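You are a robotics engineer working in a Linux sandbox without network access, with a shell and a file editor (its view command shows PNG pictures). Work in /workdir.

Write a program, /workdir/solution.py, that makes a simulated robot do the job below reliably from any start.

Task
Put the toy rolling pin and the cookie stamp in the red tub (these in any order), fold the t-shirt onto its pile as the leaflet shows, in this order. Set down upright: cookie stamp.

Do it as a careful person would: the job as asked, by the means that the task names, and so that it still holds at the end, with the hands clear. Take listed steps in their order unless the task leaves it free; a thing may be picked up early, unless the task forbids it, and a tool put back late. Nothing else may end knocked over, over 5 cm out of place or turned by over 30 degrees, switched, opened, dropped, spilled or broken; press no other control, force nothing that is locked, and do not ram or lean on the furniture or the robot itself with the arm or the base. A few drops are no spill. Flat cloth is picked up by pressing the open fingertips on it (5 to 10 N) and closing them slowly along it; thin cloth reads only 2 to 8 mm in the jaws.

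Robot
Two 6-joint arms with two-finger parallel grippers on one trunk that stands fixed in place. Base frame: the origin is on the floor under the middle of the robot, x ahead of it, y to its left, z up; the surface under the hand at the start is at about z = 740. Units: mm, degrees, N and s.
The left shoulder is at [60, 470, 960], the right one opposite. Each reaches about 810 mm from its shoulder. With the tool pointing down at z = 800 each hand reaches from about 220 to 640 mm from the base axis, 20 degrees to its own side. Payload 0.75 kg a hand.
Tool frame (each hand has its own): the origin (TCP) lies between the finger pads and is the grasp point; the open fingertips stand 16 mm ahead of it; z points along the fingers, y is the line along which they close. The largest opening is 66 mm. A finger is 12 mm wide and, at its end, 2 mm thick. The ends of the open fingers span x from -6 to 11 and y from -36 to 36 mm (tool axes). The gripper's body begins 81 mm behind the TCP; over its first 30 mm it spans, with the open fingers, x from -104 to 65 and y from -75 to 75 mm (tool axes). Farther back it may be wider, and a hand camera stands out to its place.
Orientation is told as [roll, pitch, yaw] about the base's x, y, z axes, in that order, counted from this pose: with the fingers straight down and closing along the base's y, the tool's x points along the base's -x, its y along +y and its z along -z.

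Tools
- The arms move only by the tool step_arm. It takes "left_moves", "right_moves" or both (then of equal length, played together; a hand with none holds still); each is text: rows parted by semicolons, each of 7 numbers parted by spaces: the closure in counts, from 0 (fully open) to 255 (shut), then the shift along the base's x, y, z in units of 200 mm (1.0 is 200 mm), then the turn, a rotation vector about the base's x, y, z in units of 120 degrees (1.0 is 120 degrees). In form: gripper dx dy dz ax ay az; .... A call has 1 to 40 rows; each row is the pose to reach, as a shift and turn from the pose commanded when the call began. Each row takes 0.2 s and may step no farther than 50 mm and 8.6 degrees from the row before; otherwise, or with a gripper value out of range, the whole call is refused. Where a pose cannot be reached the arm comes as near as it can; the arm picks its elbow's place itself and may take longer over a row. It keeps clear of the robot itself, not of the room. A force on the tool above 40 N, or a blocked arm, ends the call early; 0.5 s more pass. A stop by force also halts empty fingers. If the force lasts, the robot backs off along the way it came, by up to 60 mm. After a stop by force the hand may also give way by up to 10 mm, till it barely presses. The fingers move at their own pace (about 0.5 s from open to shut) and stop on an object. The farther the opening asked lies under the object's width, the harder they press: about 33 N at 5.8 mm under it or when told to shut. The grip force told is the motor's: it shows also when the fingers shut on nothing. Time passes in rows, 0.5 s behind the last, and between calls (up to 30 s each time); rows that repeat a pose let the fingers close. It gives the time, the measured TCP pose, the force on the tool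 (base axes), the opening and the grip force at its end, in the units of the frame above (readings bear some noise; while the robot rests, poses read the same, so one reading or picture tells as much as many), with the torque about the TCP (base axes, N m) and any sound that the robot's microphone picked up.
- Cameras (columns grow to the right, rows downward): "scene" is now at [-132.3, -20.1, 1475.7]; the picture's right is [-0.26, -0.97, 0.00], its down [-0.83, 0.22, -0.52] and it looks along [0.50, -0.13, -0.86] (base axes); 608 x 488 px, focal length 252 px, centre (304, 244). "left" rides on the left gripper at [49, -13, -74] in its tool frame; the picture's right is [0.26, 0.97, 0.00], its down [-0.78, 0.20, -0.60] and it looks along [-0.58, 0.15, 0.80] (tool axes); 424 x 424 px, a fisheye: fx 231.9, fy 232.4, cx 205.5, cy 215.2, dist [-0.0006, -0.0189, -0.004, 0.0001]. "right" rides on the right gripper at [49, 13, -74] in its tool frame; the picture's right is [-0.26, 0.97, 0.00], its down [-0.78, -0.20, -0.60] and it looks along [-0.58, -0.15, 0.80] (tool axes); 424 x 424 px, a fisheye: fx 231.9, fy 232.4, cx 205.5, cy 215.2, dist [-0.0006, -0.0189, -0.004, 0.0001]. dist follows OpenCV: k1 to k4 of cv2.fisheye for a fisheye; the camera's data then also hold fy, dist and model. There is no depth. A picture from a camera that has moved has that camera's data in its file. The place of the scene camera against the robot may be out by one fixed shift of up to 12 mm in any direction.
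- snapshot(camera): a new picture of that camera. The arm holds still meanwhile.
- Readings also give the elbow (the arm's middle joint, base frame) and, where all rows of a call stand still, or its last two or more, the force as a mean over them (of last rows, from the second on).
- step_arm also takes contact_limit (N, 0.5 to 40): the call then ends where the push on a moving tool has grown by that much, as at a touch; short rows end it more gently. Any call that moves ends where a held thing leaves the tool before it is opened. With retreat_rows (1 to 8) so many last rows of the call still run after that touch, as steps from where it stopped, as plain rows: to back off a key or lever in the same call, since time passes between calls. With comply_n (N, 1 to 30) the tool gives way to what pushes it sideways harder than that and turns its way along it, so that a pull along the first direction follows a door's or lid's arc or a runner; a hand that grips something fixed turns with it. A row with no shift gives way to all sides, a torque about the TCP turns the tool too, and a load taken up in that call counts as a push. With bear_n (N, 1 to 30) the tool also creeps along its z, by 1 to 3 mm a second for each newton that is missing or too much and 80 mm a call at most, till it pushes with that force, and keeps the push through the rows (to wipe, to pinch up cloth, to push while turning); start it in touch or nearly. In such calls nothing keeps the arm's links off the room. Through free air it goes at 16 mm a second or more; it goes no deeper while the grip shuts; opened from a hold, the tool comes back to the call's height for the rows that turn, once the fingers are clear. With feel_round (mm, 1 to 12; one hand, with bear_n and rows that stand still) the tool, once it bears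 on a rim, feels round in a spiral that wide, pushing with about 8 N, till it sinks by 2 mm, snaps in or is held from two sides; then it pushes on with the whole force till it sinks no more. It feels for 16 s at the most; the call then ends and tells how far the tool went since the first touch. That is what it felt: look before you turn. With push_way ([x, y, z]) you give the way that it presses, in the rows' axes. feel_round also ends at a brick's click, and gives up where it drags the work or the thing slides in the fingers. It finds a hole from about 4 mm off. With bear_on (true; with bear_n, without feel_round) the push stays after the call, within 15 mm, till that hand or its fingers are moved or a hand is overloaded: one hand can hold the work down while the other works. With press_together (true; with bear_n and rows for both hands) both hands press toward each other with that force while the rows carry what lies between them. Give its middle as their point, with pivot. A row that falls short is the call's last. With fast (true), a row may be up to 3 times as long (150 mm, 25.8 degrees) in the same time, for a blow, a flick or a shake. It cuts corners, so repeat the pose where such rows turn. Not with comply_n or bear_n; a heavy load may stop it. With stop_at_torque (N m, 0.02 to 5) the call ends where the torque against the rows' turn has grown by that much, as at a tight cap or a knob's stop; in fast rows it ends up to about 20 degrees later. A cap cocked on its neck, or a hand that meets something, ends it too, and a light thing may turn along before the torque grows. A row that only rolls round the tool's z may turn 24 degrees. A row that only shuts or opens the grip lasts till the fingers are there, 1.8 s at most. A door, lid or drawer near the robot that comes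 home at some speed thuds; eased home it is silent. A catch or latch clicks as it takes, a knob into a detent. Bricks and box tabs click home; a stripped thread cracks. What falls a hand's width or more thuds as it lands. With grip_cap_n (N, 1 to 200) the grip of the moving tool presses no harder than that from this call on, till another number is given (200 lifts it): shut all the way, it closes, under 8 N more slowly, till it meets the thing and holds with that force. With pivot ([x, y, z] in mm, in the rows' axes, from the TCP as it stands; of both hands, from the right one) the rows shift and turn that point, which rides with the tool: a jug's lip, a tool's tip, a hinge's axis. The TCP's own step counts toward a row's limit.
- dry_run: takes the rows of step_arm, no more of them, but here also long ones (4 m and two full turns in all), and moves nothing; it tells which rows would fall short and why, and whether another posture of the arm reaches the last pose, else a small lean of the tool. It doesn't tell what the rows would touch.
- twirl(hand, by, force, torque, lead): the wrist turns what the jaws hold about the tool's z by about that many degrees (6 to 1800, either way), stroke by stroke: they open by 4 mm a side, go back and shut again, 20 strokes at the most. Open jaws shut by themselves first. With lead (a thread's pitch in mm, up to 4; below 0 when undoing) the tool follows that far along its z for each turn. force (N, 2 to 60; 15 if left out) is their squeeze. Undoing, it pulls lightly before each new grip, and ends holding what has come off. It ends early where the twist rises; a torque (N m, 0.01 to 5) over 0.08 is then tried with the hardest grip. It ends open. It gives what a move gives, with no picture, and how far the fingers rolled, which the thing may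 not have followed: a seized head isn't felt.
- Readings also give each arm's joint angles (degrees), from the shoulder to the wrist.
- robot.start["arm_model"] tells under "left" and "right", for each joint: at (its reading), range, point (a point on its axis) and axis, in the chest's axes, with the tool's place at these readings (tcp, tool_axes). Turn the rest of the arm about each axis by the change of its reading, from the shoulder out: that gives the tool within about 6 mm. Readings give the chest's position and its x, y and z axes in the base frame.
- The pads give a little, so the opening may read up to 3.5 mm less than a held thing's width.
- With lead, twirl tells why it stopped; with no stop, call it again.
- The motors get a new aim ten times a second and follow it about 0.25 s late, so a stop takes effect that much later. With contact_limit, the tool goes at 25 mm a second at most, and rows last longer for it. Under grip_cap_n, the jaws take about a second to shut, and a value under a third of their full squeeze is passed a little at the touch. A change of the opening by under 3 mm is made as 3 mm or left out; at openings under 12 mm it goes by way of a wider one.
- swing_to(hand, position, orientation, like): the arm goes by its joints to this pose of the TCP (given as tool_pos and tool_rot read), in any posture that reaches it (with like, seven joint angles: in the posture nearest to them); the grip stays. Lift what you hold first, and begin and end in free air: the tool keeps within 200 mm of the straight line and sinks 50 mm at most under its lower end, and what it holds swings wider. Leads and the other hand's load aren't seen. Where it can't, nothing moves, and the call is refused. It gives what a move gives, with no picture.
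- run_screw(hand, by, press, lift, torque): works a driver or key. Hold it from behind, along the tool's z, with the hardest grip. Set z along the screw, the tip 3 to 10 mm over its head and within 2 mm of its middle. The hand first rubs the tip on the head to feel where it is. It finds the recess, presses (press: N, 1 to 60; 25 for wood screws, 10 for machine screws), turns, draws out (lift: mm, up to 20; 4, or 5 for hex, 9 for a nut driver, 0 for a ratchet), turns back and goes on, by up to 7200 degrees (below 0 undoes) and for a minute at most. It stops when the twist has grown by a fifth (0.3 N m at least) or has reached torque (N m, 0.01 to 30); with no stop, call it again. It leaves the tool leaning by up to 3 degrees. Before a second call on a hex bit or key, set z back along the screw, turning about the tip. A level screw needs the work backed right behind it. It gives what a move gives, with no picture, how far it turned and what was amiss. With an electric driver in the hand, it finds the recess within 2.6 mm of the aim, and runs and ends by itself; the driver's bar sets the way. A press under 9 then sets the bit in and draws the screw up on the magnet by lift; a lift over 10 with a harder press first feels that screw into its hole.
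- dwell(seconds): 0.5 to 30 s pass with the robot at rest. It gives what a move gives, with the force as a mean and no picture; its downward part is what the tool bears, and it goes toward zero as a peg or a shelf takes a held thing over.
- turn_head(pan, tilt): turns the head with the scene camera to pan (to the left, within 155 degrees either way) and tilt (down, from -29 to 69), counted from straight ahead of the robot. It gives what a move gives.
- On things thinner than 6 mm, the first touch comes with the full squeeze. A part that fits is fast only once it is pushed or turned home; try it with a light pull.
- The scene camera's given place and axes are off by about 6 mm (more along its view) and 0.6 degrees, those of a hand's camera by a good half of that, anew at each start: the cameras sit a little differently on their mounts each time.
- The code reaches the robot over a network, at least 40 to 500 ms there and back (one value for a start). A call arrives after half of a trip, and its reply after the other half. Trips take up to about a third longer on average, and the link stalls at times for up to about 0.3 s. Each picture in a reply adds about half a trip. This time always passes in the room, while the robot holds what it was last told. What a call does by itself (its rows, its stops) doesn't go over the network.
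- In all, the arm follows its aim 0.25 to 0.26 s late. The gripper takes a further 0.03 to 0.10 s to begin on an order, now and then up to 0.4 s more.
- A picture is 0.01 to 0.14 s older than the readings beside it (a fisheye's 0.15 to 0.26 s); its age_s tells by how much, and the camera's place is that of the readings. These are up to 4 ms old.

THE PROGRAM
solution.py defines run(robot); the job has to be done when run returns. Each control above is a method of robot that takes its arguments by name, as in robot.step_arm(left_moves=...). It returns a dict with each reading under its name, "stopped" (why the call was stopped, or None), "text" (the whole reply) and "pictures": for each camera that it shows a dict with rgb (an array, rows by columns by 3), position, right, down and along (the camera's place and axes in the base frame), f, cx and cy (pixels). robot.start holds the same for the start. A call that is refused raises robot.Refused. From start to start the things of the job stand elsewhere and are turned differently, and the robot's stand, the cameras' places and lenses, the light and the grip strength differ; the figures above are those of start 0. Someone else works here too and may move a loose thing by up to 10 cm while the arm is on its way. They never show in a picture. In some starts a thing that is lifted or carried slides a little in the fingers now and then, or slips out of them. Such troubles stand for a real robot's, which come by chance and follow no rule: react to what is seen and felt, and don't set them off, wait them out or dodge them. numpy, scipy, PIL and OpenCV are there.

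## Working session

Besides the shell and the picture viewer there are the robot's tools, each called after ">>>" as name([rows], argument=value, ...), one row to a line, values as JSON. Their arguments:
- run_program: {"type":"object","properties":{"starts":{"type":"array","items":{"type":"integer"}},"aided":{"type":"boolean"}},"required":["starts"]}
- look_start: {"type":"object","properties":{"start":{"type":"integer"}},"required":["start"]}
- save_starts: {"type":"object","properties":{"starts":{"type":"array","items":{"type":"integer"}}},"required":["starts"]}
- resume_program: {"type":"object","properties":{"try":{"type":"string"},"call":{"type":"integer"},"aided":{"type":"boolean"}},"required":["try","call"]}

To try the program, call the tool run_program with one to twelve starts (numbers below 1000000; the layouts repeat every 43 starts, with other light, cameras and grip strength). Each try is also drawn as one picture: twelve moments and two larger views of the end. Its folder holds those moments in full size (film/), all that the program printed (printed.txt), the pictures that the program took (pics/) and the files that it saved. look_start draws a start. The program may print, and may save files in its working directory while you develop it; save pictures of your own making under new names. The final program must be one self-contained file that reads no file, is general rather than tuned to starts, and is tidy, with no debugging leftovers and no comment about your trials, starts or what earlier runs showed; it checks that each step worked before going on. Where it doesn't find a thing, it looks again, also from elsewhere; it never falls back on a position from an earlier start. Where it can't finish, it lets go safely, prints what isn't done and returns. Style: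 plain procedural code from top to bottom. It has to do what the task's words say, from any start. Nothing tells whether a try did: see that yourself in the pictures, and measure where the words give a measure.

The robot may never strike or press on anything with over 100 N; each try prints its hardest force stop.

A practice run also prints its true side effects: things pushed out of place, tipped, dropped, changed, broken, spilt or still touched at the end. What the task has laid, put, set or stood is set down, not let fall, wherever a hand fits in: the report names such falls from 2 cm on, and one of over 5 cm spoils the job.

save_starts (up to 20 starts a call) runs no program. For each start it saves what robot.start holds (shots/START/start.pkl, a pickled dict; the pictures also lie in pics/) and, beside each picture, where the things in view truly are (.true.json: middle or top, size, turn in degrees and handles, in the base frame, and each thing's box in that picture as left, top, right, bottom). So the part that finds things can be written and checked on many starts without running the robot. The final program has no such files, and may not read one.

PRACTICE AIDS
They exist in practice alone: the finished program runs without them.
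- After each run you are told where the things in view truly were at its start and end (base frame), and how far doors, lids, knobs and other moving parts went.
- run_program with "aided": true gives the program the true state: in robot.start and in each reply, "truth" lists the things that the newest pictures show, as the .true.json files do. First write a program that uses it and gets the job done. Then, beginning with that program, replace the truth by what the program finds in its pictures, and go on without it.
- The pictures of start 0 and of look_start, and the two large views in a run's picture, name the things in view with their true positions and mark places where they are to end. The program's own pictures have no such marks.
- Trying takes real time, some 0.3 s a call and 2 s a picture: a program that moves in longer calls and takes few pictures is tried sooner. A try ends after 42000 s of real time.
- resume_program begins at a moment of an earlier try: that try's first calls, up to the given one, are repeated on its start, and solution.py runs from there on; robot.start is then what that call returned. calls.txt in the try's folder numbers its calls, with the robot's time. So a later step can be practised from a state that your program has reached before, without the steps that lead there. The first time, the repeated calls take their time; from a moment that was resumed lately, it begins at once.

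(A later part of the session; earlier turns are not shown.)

View /workdir/v/a.png

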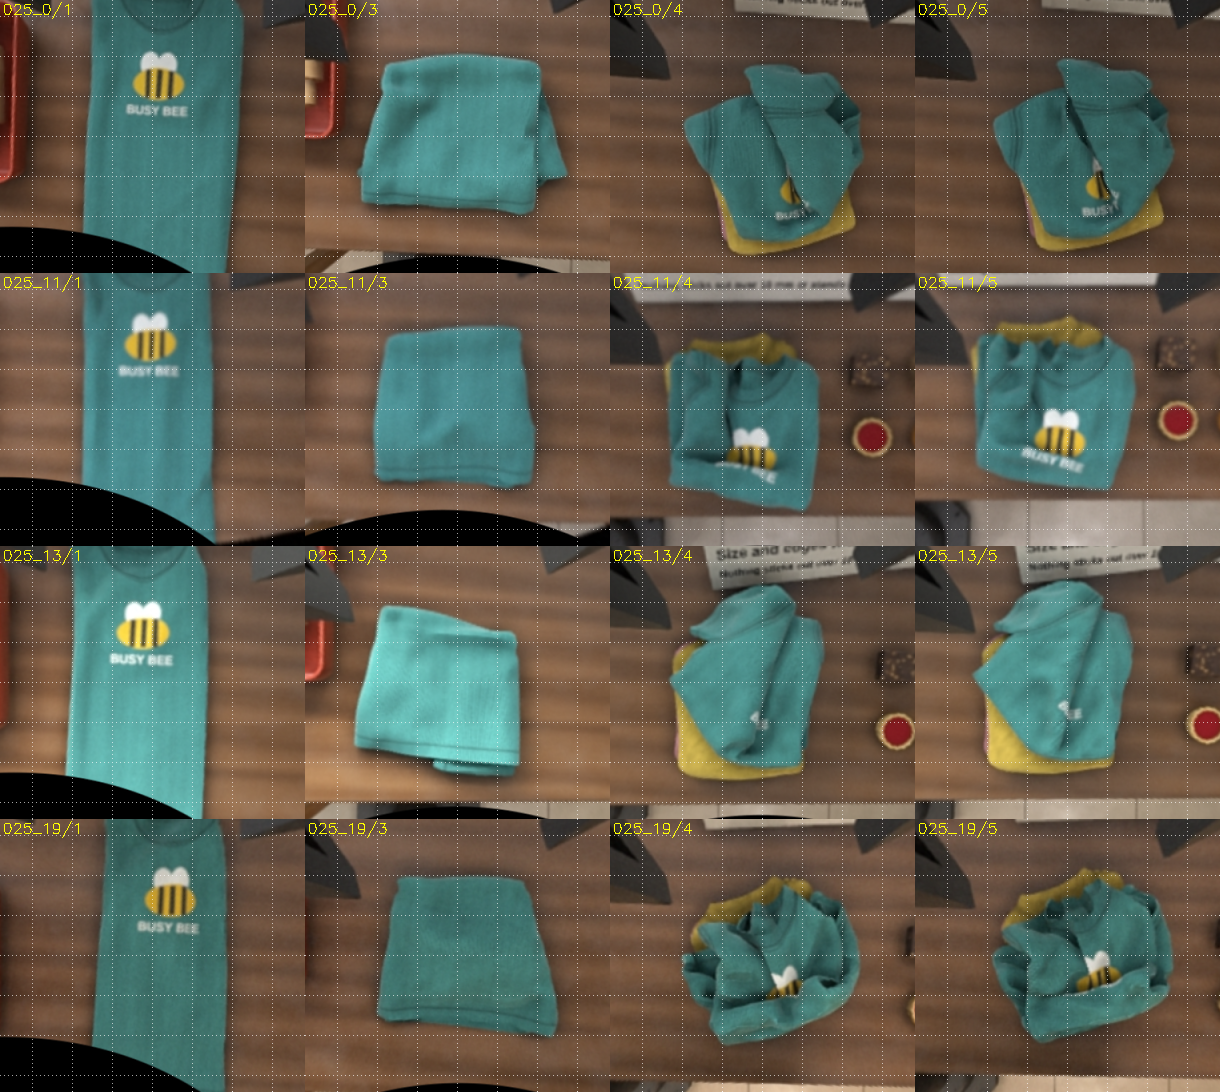

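```bash
cd /workdir; ls; wc -l src/*.py; cat src/a_base.py
```

```text
__pycache__
cal.py
cal2.py
default_job.txt
dev.py
e1.py
e2.py
e3.py
e4.py
e5.py
e6.py
ed.py
fake.py
fk.py
job.py
k1.txt
lib.py
lib_old.py
mk.sh
multi.py
pics
q
runs
sheet.py
shots
solution.py
src
st.py
stage.py
start0
t1.py
t2.py
t3.py
t4.py
t5.py
t6.py
tab.py
tiles.py
v
views.py
  254 src/a_base.py
  134 src/b_vision.py
  127 src/c_toys.py
  326 src/d_shirt.py
   11 src/e_run.py
   92 src/z_dev.py
  944 total
"""Put the rolling pin and the cookie stamp in the red tub, then fold the t-shirt onto its pile.

Lengths are in mm, angles in degrees, forces in N, all in the robot's base frame.
"""
from types import SimpleNamespace

import cv2
import numpy as np
from scipy.spatial.transform import Rotation

HANDS = ("left", "right")
SHOULDER = {"left": np.array([60.0, 470, 960]), "right": np.array([60.0, -470, 960])}
PARKED = {"left": (300, 440, 980), "right": (300, -620, 980)}
UPPER_ARM, FOREARM, WRIST_TO_TCP, TCP_TO_TIPS = 306, 300, 200, 16
FINGERS_DOWN = np.diag([-1.0, 1, -1])
UP = np.array([0, 0, 1.0])
OPEN = 66

TABLE = 740
CLOTH = TABLE + 2
PILE_TOP = TABLE + 41
TUB_FLOOR = TABLE + 4
TUB_RIM = TABLE + 45

state = SimpleNamespace()


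class Trouble(Exception):
    """A step did not work and cannot be put right."""


# ---------------------------------------------------------------- geometry

def unit(angle):
    return np.array([np.cos(np.radians(angle)), np.sin(np.radians(angle)), 0])


def heading(vector):
    return np.degrees(np.arctan2(vector[1], vector[0]))


def span(vector):
    """Length of the level part of a vector."""
    return np.hypot(vector[0], vector[1])


def wrap(angle, period=360):
    return (angle + period / 2) % period - period / 2


def at(point, z):
    return np.array([point[0], point[1], z], float)


def turn(rotation_vector):
    return Rotation.from_rotvec(rotation_vector, degrees=True).as_matrix()


def turn_between(first, second):
    return Rotation.from_matrix(second @ first.T).as_rotvec(degrees=True)


def bearing(hand, point):
    return heading(point[:3] - SHOULDER[hand])


def reach(hand, point):
    return span(point[:3] - SHOULDER[hand])


# ---------------------------------------------------------------- arms
# A pose is [x, y, z, yaw, lean x, lean y, opening]: where the fingertips are, how the hand is
# turned about the vertical, which way and how far the fingers point out of it, and the jaws' gap.

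def way(point=None, yaw=None, lean=None, opening=None):
    """A waypoint; what is left out stays as it was."""
    pose = np.full(7, np.nan)
    if point is not None:
        pose[:3] = point
    if yaw is not None:
        pose[3] = yaw
    if lean is not None:
        pose[4:6] = np.broadcast_to(lean, 3)[:2]
    if opening is not None:
        pose[6] = opening
    return pose


def tool_frame(pose):
    axes = turn([pose[5], -pose[4], 0]) @ turn(pose[3] * UP) @ FINGERS_DOWN
    return pose[:3] - TCP_TO_TIPS * axes[:, 2], axes


def read_pose(hand):
    axes = Rotation.from_euler("xyz", state.reply[hand + "_tool_rot"], degrees=True).as_matrix() @ FINGERS_DOWN
    fingers = axes[:, 2]
    lean = np.degrees(np.arccos(np.clip(-fingers[2], -1, 1))) * unit(heading(fingers))
    level = turn([lean[1], -lean[0], 0]).T @ axes @ FINGERS_DOWN
    tips = state.reply[hand + "_tool_pos"] + TCP_TO_TIPS * fingers
    outward = bearing(hand, tips)
    return way(tips, outward + wrap(heading(level[:, 0]) - outward), lean, gap(hand))


def gap(hand):
    return state.reply[hand + "_gripper_width"]


def here(hand):
    """Where the fingertips were last sent."""
    return state.pose[hand][:3].copy()


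def slack(hand, pose):
    """How far inside its reach the wrist is at this pose."""
    tilt = np.radians(span(pose[4:6]))
    fingers = np.sin(tilt) * unit(heading(pose[4:6])) - np.cos(tilt) * UP
    wrist = pose[:3] - (WRIST_TO_TCP + TCP_TO_TIPS) * fingers - SHOULDER[hand]
    stretched = 593 - np.linalg.norm(wrist)
    lowered = 298 - np.hypot(max(span(wrist) - 301, 0), wrist[2] - 54)
    return min(stretched, lowered) if wrist[2] < 92 else stretched


def lean_to_reach(hand, pose):
    """The further outward lean that brings a pose within reach, or nearest to it."""
    outward = unit(bearing(hand, pose))[:2]
    limit = np.clip(55 + 0.4 * (pose[2] - TABLE - 20), 55, 84)
    best, most = 0, -np.inf
    for extra in range(88):
        leaning = pose.copy()
        leaning[4:6] += extra * outward
        if most >= 0 or span(leaning[4:6]) > limit:
            break
        room = slack(hand, leaning)
        if room > most:
            best, most = extra, room
    return best


def arm_angles(hand, pose):
    """Swing, upper arm elevation and elbow bend at this pose, and the wrist's level reach."""
    tcp, axes = tool_frame(pose)
    wrist = tcp - WRIST_TO_TCP * axes[:, 2] - SHOULDER[hand]
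    out, length = span(wrist), min(np.linalg.norm(wrist), UPPER_ARM + FOREARM - 0.1)
    upper = np.arctan2(wrist[2], out) + np.arccos((UPPER_ARM**2 + length**2 - FOREARM**2) / (2 * UPPER_ARM * length))
    fore = np.arctan2(wrist[2] - UPPER_ARM * np.sin(upper), out - UPPER_ARM * np.cos(upper))
    return np.array([heading(wrist), np.degrees(upper), np.degrees(upper - fore)]), out


def aim(hand, pose, drag):
    """The tool frame to ask for so that the soft joints settle at this pose.

    drag tells for each big joint, from -1 to 1, which way it last moved against its friction.
    """
    tcp, axes = tool_frame(pose)
    (swing, upper, _), out = arm_angles(hand, pose)
    load = out / 500
    lead = np.array([0, 1.5 * load, -0.35]) + drag * np.array([0.15, 0.55 + 0.65 * load, 0.45])
    shoulder, hinge = SHOULDER[hand], unit(swing - 90)
    elbow = shoulder + UPPER_ARM * (np.cos(np.radians(upper)) * unit(swing) + np.sin(np.radians(upper)) * UP)
    for pivot, rotation in ((elbow, -lead[2] * hinge), (shoulder, lead[1] * hinge), (shoulder, lead[0] * UP)):
        tcp, axes = pivot + turn(rotation) @ (tcp - pivot), turn(rotation) @ axes
    return tcp, axes


def resync(hand):
    """Take the hand's reading as its pose, as after a stop."""
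    state.pose[hand][:6] = read_pose(hand)[:6]
    state.sent[hand] = aim(hand, state.pose[hand], state.drag[hand] / 2)


def row_text(frames):
    """step_arm rows that lead from the first (tcp, axes, opening) through the others."""
    start, start_axes, _ = frames[0]
    rows = []
    for tcp, axes, opening in frames[1:]:
        numbers = np.r_[(tcp - start) / 200, turn_between(start_axes, axes) / 120]
        rows.append(" ".join([str(round(255 * (1 - opening / OPEN)))] + [f"{n:.5f}" for n in numbers]))
    return ";".join(rows)


def play(poses, touching, pressing):
    """Send one list of poses a hand, in step; false if the arms were stopped on the way."""
    frames = {hand: [(*state.sent[hand], 0)] for hand in poses}
    for together in zip(*poses.values()):
        steps = {}
        for hand, pose in zip(poses, together):
            if not pressing:
                moved = arm_angles(hand, pose)[0] - arm_angles(hand, state.pose[hand])[0]
                state.drag[hand] = np.clip(state.drag[hand] + moved / 0.3, -1, 1)
            state.pose[hand] = pose.copy()
            tcp, axes = aim(hand, pose, state.drag[hand])
            steps[hand] = tcp - frames[hand][-1][0], turn_between(frames[hand][-1][1], axes)
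        parts = 1 + int(max(max(np.linalg.norm(d) / 49.5, np.linalg.norm(r) / 8.5) for d, r in steps.values()))
        for hand, (shift, rotation) in steps.items():
            for _ in range(parts):
                tcp, axes, _ = frames[hand][-1]
                frames[hand].append((tcp + shift / parts, turn(rotation / parts) @ axes, state.pose[hand][6]))
    for first in range(0, len(next(iter(frames.values()))) - 1, 40):
        moves = {hand + "_moves": row_text(frames[hand][first:first + 41]) for hand in poses}
        state.reply = state.robot.step_arm(**moves)
        if state.reply["stopped"] or "out of reach" in state.reply["text"]:
            for hand in poses:
                resync(hand)
            return False
    for hand in poses:
        tcp, axes, _ = frames[hand][-1]
        state.sent[hand] = tcp + (0 if touching or pressing else read_pose(hand)[:3] - here(hand)), axes
    return True


def move(ways, step=40, touching=False, pressing=False):
    """Lead the hands through their waypoints together, leaning outward where reach calls for it.

    In free air the error that is left is made up for in the next move; touching and pressing
    moves keep theirs, since it is what pushes.
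    """
    legs, fine = len(next(iter(ways.values()))), 12
    ticks = np.arange(legs * fine + 1)
    tracks, cost = {}, np.full(legs * fine, 1e-6)
    for hand, waypoints in ways.items():
        keys = [state.pose[hand]]
        for waypoint in waypoints:
            keys.append(np.where(np.isnan(waypoint), keys[-1], waypoint))
        track = np.stack([np.interp(ticks, ticks[::fine], column) for column in np.transpose(keys)], 1)
        needed = np.array([0] + [lean_to_reach(hand, pose) for pose in track[1:]], float)
        gone = np.r_[0, np.cumsum(np.linalg.norm(np.diff(track[:, :3], axis=0), axis=1))]
        eased = np.max(needed - 0.3 * np.abs(gone[:, None] - gone), 1)
        eased = np.minimum(eased, np.minimum(0.6 * gone, needed[-1] + 0.6 * (gone[-1] - gone)))
        for pose, extra in zip(track, np.maximum(needed, eased)):
            pose[4:6] += extra * unit(bearing(hand, pose))[:2]
        frames = [tool_frame(pose) for pose in track]
        for i, ((tcp, axes), (next_tcp, next_axes)) in enumerate(zip(frames, frames[1:])):
            cost[i] = max(cost[i], np.linalg.norm(next_tcp - tcp) / step, np.linalg.norm(turn_between(axes, next_axes)) / 8)
        tracks[hand] = track
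    stops = []
    for leg in range(legs):
        spent = np.r_[0, np.cumsum(cost[leg * fine:(leg + 1) * fine])]
        rows = max(1, int(np.ceil(spent[-1] - 0.02)))
        stops += list(leg * fine + np.interp(np.arange(1, rows + 1) / rows * spent[-1], spent, ticks[:fine + 1]))
    poses = {hand: np.stack([np.interp(stops, ticks, column) for column in track.T], 1) for hand, track in tracks.items()}
    return play(poses, touching, pressing)


def go(hand, point=None, yaw=None, lean=None, opening=None, **how):
    return move({hand: [way(point, yaw, lean, opening)]}, **how)


def park(*hands):
    """Raise the hands and take them out of the head camera's view of the table."""
    away = [hand for hand in hands if np.linalg.norm(here(hand) - PARKED[hand]) > 1]
    if away:
        move({hand: [way(at(here(hand), max(here(hand)[2], TABLE + 130))), way(PARKED[hand], 0, 0)] for hand in away}, step=48)
```

```bash
cd /workdir; cat src/b_vision.py
```

```text
# ---------------------------------------------------------------- seeing
# A shape is a list of point sets about a thing's own origin: convex solids, or one flat outline.

def lathe(*rings):
    """Convex solid about the z axis through these (radius, z) rings."""
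    return np.array([radius * unit(angle) + z * UP for radius, z in rings for angle in range(0, 360, 20)])


def rounded_box(length, width, radius, z):
    corners = [np.sign(unit(angle)) * (length / 2 - radius, width / 2 - radius, 0) + radius * unit(angle)
               for angle in np.arange(7.5, 360, 15)]
    return np.array(corners) + z * UP


def mirrored(*half):
    """Flat outline that is symmetric about its x axis."""
    return [np.array([(x, y, 0) for x, y in half] + [(x, -y, 0) for x, y in half[::-1]], float)]


ONTO_SIDE = turn([0, 90, 0]).T
TUB = [np.vstack([rounded_box(210, 115, 20, 0), rounded_box(196, 101, 16, TABLE - TUB_RIM)])]
PIN = [lathe((16, -47), (16, 47)) @ ONTO_SIDE, lathe((8, -80), (8, 80)) @ ONTO_SIDE]
STAMP = [lathe((25, -31), (25, -22), (17, -4)), lathe((8, -4), (8, 10)), lathe((8, 8), (13.5, 14), (13.5, 24), (8, 31))]
SHIRT = mirrored((0, 150), (240, 150), (222, 187), (307, 230), (400, 52), (385, 0))
PILE = mirrored((-98, 20), (-93, 72), (-78, 87), (64, 88), (78, 74), (84, 58), (94, 50))
# Cross-sections of a finger in the tool's frame, a little too large: z, least x, most x, thickness.
FINGER = ((20, -9, 13, 5), (0, -13, 17, 12), (-20, -17, 21, 22), (-40, -22, 28, 38), (-55, -28, 34, 52), (-70, -34, 38, 58))


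def channels(camera):
    return cv2.split(cv2.GaussianBlur(camera["rgb"].astype(np.float32), (0, 0), 0.6))


def redness(camera):
    red, green, blue = channels(camera)
    return np.clip(red - 2 * green + blue, 25, 80)


def paleness(camera):
    """High on the toys' light wood."""
    red, green, blue = channels(camera)
    return np.clip(green - blue - 0.35 * np.abs(red - green) + 0.1 * green, 0, 80)


def yellowness(camera):
    red, green, blue = channels(camera)
    return np.clip((np.minimum(red, green) - blue - 0.5 * np.abs(red - green)) / (green + 20), 0.15, 0.35)


def tealness(camera):
    """1 on the shirt, -1 on the table and about 0 on the grey robot."""
    red, green, _ = channels(camera)
    return np.clip(10 * (green - red) / (green + red + 20), -1, 1)


def pixels(camera, points):
    offset = points - camera["position"]
    x, y, depth = offset @ camera["right"], offset @ camera["down"], offset @ camera["along"]
    off_axis = np.hypot(x, y) + 1e-9
    angle = np.arctan2(off_axis, depth)
    if camera.get("model") == "fisheye":
        bent = angle * (1 + sum(k * angle ** (2 * i + 2) for i, k in enumerate(camera["dist"])))
    else:
        bent = np.tan(np.minimum(angle, 1.3))
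    scale = np.where(angle < 1.3, bent, 10) / off_axis
    return camera["cx"] + camera["f"] * scale * x, camera["cy"] + camera.get("fy", camera["f"]) * scale * y


def look(name):
    """A new picture; its "clear" mask leaves out the hand's own fingers and the lens's dark rim."""
    camera = dict(state.robot.snapshot(camera=name)["pictures"][name])
    hidden = np.zeros(camera["rgb"].shape[:2], np.uint8)
    if name in HANDS:
        tcp, axes = tool_frame(read_pose(name))
        for side in -1, 1:
            sections = [[(x, side * (gap(name) / 2 + y), z) for x in (back, front) for y in (-3, thick)]
                        for z, back, front, thick in FINGER]
            for section, following in zip(sections, sections[1:]):
                corners = np.stack(pixels(camera, tcp + np.array(section + following) @ axes.T), 1)
                cv2.fillConvexPoly(hidden, cv2.convexHull(corners.astype(np.int32)), 1)
        hidden |= cv2.dilate((cv2.blur(camera["rgb"].max(2), (5, 5)) < 14).astype(np.uint8), np.ones((15, 15)))
    camera["clear"] = np.pad(1.0 - hidden[3:-3, 3:-3], 3).astype(np.float32)
    return camera


def plan_view(camera, image, centre, half, grain):
    """The image laid onto the level plane through centre; rows run along x, columns along y."""
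    offsets = np.arange(-half, half + 1) * grain
    x, y = np.meshgrid(offsets, offsets, indexing="ij")
    column, row = pixels(camera, centre + np.stack([x, y, 0 * x], -1))
    return cv2.remap(image, column.astype(np.float32), row.astype(np.float32), cv2.INTER_LINEAR)


def silhouette(camera, shape, place, yaw, half, grain):
    """The shape as this camera sees it, in the plan view through its place."""
    eye, mask = np.asarray(camera["position"]), np.zeros((2 * half + 1, 2 * half + 1), np.uint8)
    for part in shape:
        points = place + part @ turn(yaw * UP).T
        points = eye + (points - eye) * (place[2] - eye[2]) / (points[:, 2:] - eye[2])
        corners = np.round(8 * ((points - place)[:, 1::-1] / grain + half)).astype(np.int32)
        cv2.fillPoly(mask, [cv2.convexHull(corners) if np.ptp(part[:, 2]) > 1 else corners], 1, shift=3)
    return mask.astype(np.float32)


def match(camera, image, shape, place, yaw, shift, twist, radius, blur=4):
    """Find the shape's outline among the image's edges, within shift and twist of a guess.

    Only what is in clear view within radius of the shape's origin counts. Gives the place, the
    yaw and how well the image agrees there, from -1 to 1.
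    """
    coarse = np.clip(radius / 40, 2, 6)
    for grain, yaw_step in ((coarse, 2 * np.degrees(coarse / radius)), (coarse / 2.5, 0.4 * np.degrees(coarse / radius))):
        half, room = int(radius / grain), int(np.ceil(shift / grain))
        view = plan_view(camera, image, place, half + room, grain)
        clear = cv2.erode(plan_view(camera, camera["clear"], place, half + room, grain), np.ones((3, 3))) > 0.99
        edges = np.dstack(np.gradient(view)) * clear[..., None]
        disc = np.hypot(*np.mgrid[-half:half + 1, -half:half + 1]) <= half
        closeness = 1 - 0.08 * (np.hypot(*np.mgrid[-room:room + 1, -room:room + 1]) * grain / max(shift, 30)) ** 2
        turns, best = int(twist / yaw_step + 0.5), -np.inf
        for angle in yaw + yaw_step * np.arange(-turns, turns + 1):
            soft = cv2.GaussianBlur(silhouette(camera, shape, place, angle, half, grain), (0, 0), max(blur / grain, 1))
            score = cv2.matchTemplate(edges, np.dstack(np.gradient(soft)) * disc[..., None], cv2.TM_CCORR) * closeness
            if score.max() > best:
                best, found = score.max(), (np.unravel_index(score.argmax(), score.shape), angle, soft)
        (row, column), yaw, soft = found
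        place = place + grain * np.array([row - room, column - room, 0])
        shift, twist = 3 * grain, min(twist, yaw_step)
    window = np.s_[row:row + 2 * half + 1, column:column + 2 * half + 1]
    band = (np.abs(soft - 0.5) < 0.49) & disc
    seen, wanted = view[window][band & clear[window]], soft[band & clear[window]]
    fit = np.corrcoef(seen, wanted)[0, 1] if seen.size > 0.2 * band.sum() and seen.std() > 1e-4 else 0
    return SimpleNamespace(place=place, yaw=yaw, fit=fit)
```

```bash
cd /workdir; cat src/c_toys.py
```

```text
# ---------------------------------------------------------------- toys
# middle, grip and carry are heights over the toy's foot and the table; spot is its place in the tub.

TOYS = {
    "cookie stamp": SimpleNamespace(shape=STAMP, middle=31, grip=34, carry=56, width=29, radius=70, twist=0, spot=(-66, 18, 0)),
    "rolling pin": SimpleNamespace(shape=PIN, middle=16, grip=7, carry=78, width=31, radius=100, twist=90, spot=(6, -15, 4)),
}
PADS_BEHIND_TIPS = 7
GOOD_FIT = 0.6


def search(what, finder):
    """What finder makes of the head camera's picture, trying other head poses while it is unsure."""
    park(*HANDS)
    for pan, tilt in (None, None), (-15, 50), (5, 55), (-35, 55), (-15, 62):
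        if pan is not None:
            state.reply = state.robot.turn_head(pan=pan, tilt=tilt)
        found = finder(look("scene"))
        if found is not None and found.fit > GOOD_FIT:
            return found
    raise Trouble(f"the {what} is not to be seen")


def find_tub():
    return search("red tub", lambda camera: match(camera, redness(camera), TUB, at((500, 150), TUB_RIM), 0, 300, 90, 150))


def find_toy(name, tub):
    toy, middle = TOYS[name], at(tub.place - (60, 60, 0), TABLE + TOYS[name].middle)
    return search(name, lambda camera: match(camera, paleness(camera), toy.shape, middle, 0, 240, toy.twist, toy.radius))


def close_on(hand, width):
    """Shut the jaws on a thing this wide and tell whether it is between them."""
    for _ in range(2):
        if move({hand: [way(opening=width + 8), way(opening=width - 2), way(opening=0), way()]}, touching=True):
            break
    return abs(gap(hand) - width) < 5


def pick(toy, found, opening):
    """Look at the toy from close by, grip it and tell whether it is in the jaws."""
    for _ in range(3):
        outward = bearing("left", found.place)
        yaw = outward + 20 + wrap(found.yaw - outward - 20, 180) if toy.twist else outward
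        grip = found.place + (toy.grip - toy.middle) * UP
        over = grip + 50 * UP - 15 * unit(yaw)
        move({"left": [way(at(over, TABLE + 130), yaw, 10 * unit(yaw), opening), way(over)]})
        camera = look("left")
        seen = match(camera, paleness(camera), toy.shape, found.place, found.yaw, 45, toy.twist / 4, toy.radius)
        if seen.fit < GOOD_FIT:
            return False
        moved, found = span(seen.place - found.place), seen
        if moved < 20:
            break
    yaw += wrap(found.yaw - yaw, 180) if toy.twist else 0
    grip = at(found.place + PADS_BEHIND_TIPS * unit(yaw), grip[2])
    if move({"left": [way(grip + 40 * UP, yaw, 13 * unit(yaw)), way(grip)]}, step=20) and close_on("left", toy.width):
        return True
    move({"left": [way(opening=opening), way(), way(here("left") + 80 * UP)]})
    return False


def spot_in(tub, toy):
    along, across, yaw = toy.spot
    return at(tub.place + along * unit(tub.yaw) + across * unit(tub.yaw + 90), TUB_FLOOR + toy.middle), tub.yaw + yaw


def set_in_tub(toy, tub):
    """Carry the held toy to the tub and set it down there; false if it was lost on the way."""
    height = TABLE + toy.carry + toy.grip
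    for _ in range(3):
        spot, yaw = spot_in(tub, toy)
        yaw = yaw if toy.twist else bearing("left", spot)
        lifted = way(at(here("left"), height), 0.75 * state.pose["left"][3] + 0.25 * yaw)
        move({"left": [lifted, way(at(spot, height), yaw, 0)]}, step=30)
        if gap("left") < toy.width - 8:
            return False
        camera, expected = look("left"), tub
        tub = match(camera, redness(camera), TUB, tub.place, tub.yaw, 40, 10, 150)
        if tub.fit < GOOD_FIT:
            tub = match(camera, redness(camera), TUB, expected.place, expected.yaw, 130, 40, 150)
        if span(tub.place - expected.place) < 30:
            break
    spot, yaw = spot_in(tub, toy)
    if toy.twist:
        held = match(camera, paleness(camera), toy.shape, here("left") + (toy.middle - toy.grip) * UP, yaw, 40, 0, toy.radius)
        spot -= ((held.place - here("left")) @ unit(yaw) if held.fit > GOOD_FIT else 0) * unit(yaw)
    else:
        yaw = bearing("left", spot)
        spot += PADS_BEHIND_TIPS * unit(yaw)
    low = at(spot, TUB_FLOOR + toy.grip - 2)
    arrived = move({"left": [way(at(low, height), yaw, 13 * unit(yaw)), way(low + 12 * UP)]}, step=20)
    arrived = arrived and go("left", low, step=5, touching=True) and gap("left") > toy.width - 8
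    move({"left": [way(opening=toy.width + 11), way(), way(at(here("left"), TUB_RIM + 50))]}, step=25)
    return arrived


def look_in_tub(tub):
    """The toys that are seen in the tub from above, each with how far it is from its spot."""
    go("left", at(tub.place - 40 * unit(tub.yaw), TUB_RIM + 105), tub.yaw, 0, OPEN)
    camera = look("left")
    tub, inside = match(camera, redness(camera), TUB, tub.place, tub.yaw, 130, 20, 150), {}
    for name, toy in TOYS.items():
        spot, yaw = spot_in(tub, toy)
        seen = match(camera, paleness(camera), toy.shape, spot, yaw, 45, toy.twist / 4, toy.radius)
        seen.astray = abs((seen.place - spot) @ unit(tub.yaw))
        if seen.fit > GOOD_FIT:
            inside[name] = seen
    return inside


def put_toys_in_tub():
    done, inside = set(), {}
    for _ in range(8):
        name = next(name for name in TOYS if name not in done)
        toy, tub = TOYS[name], find_tub()
        found, opening = (inside[name], toy.width + 14) if name in inside else (find_toy(name, tub), 58)
        if pick(toy, found, opening) and set_in_tub(toy, tub):
            done.add(name)
        inside = look_in_tub(tub)
        done = {name for name in done if name in inside and inside[name].astray < 20}
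        if len(done) == len(TOYS):
            return
    raise Trouble("the toys could not be set in the tub")
```

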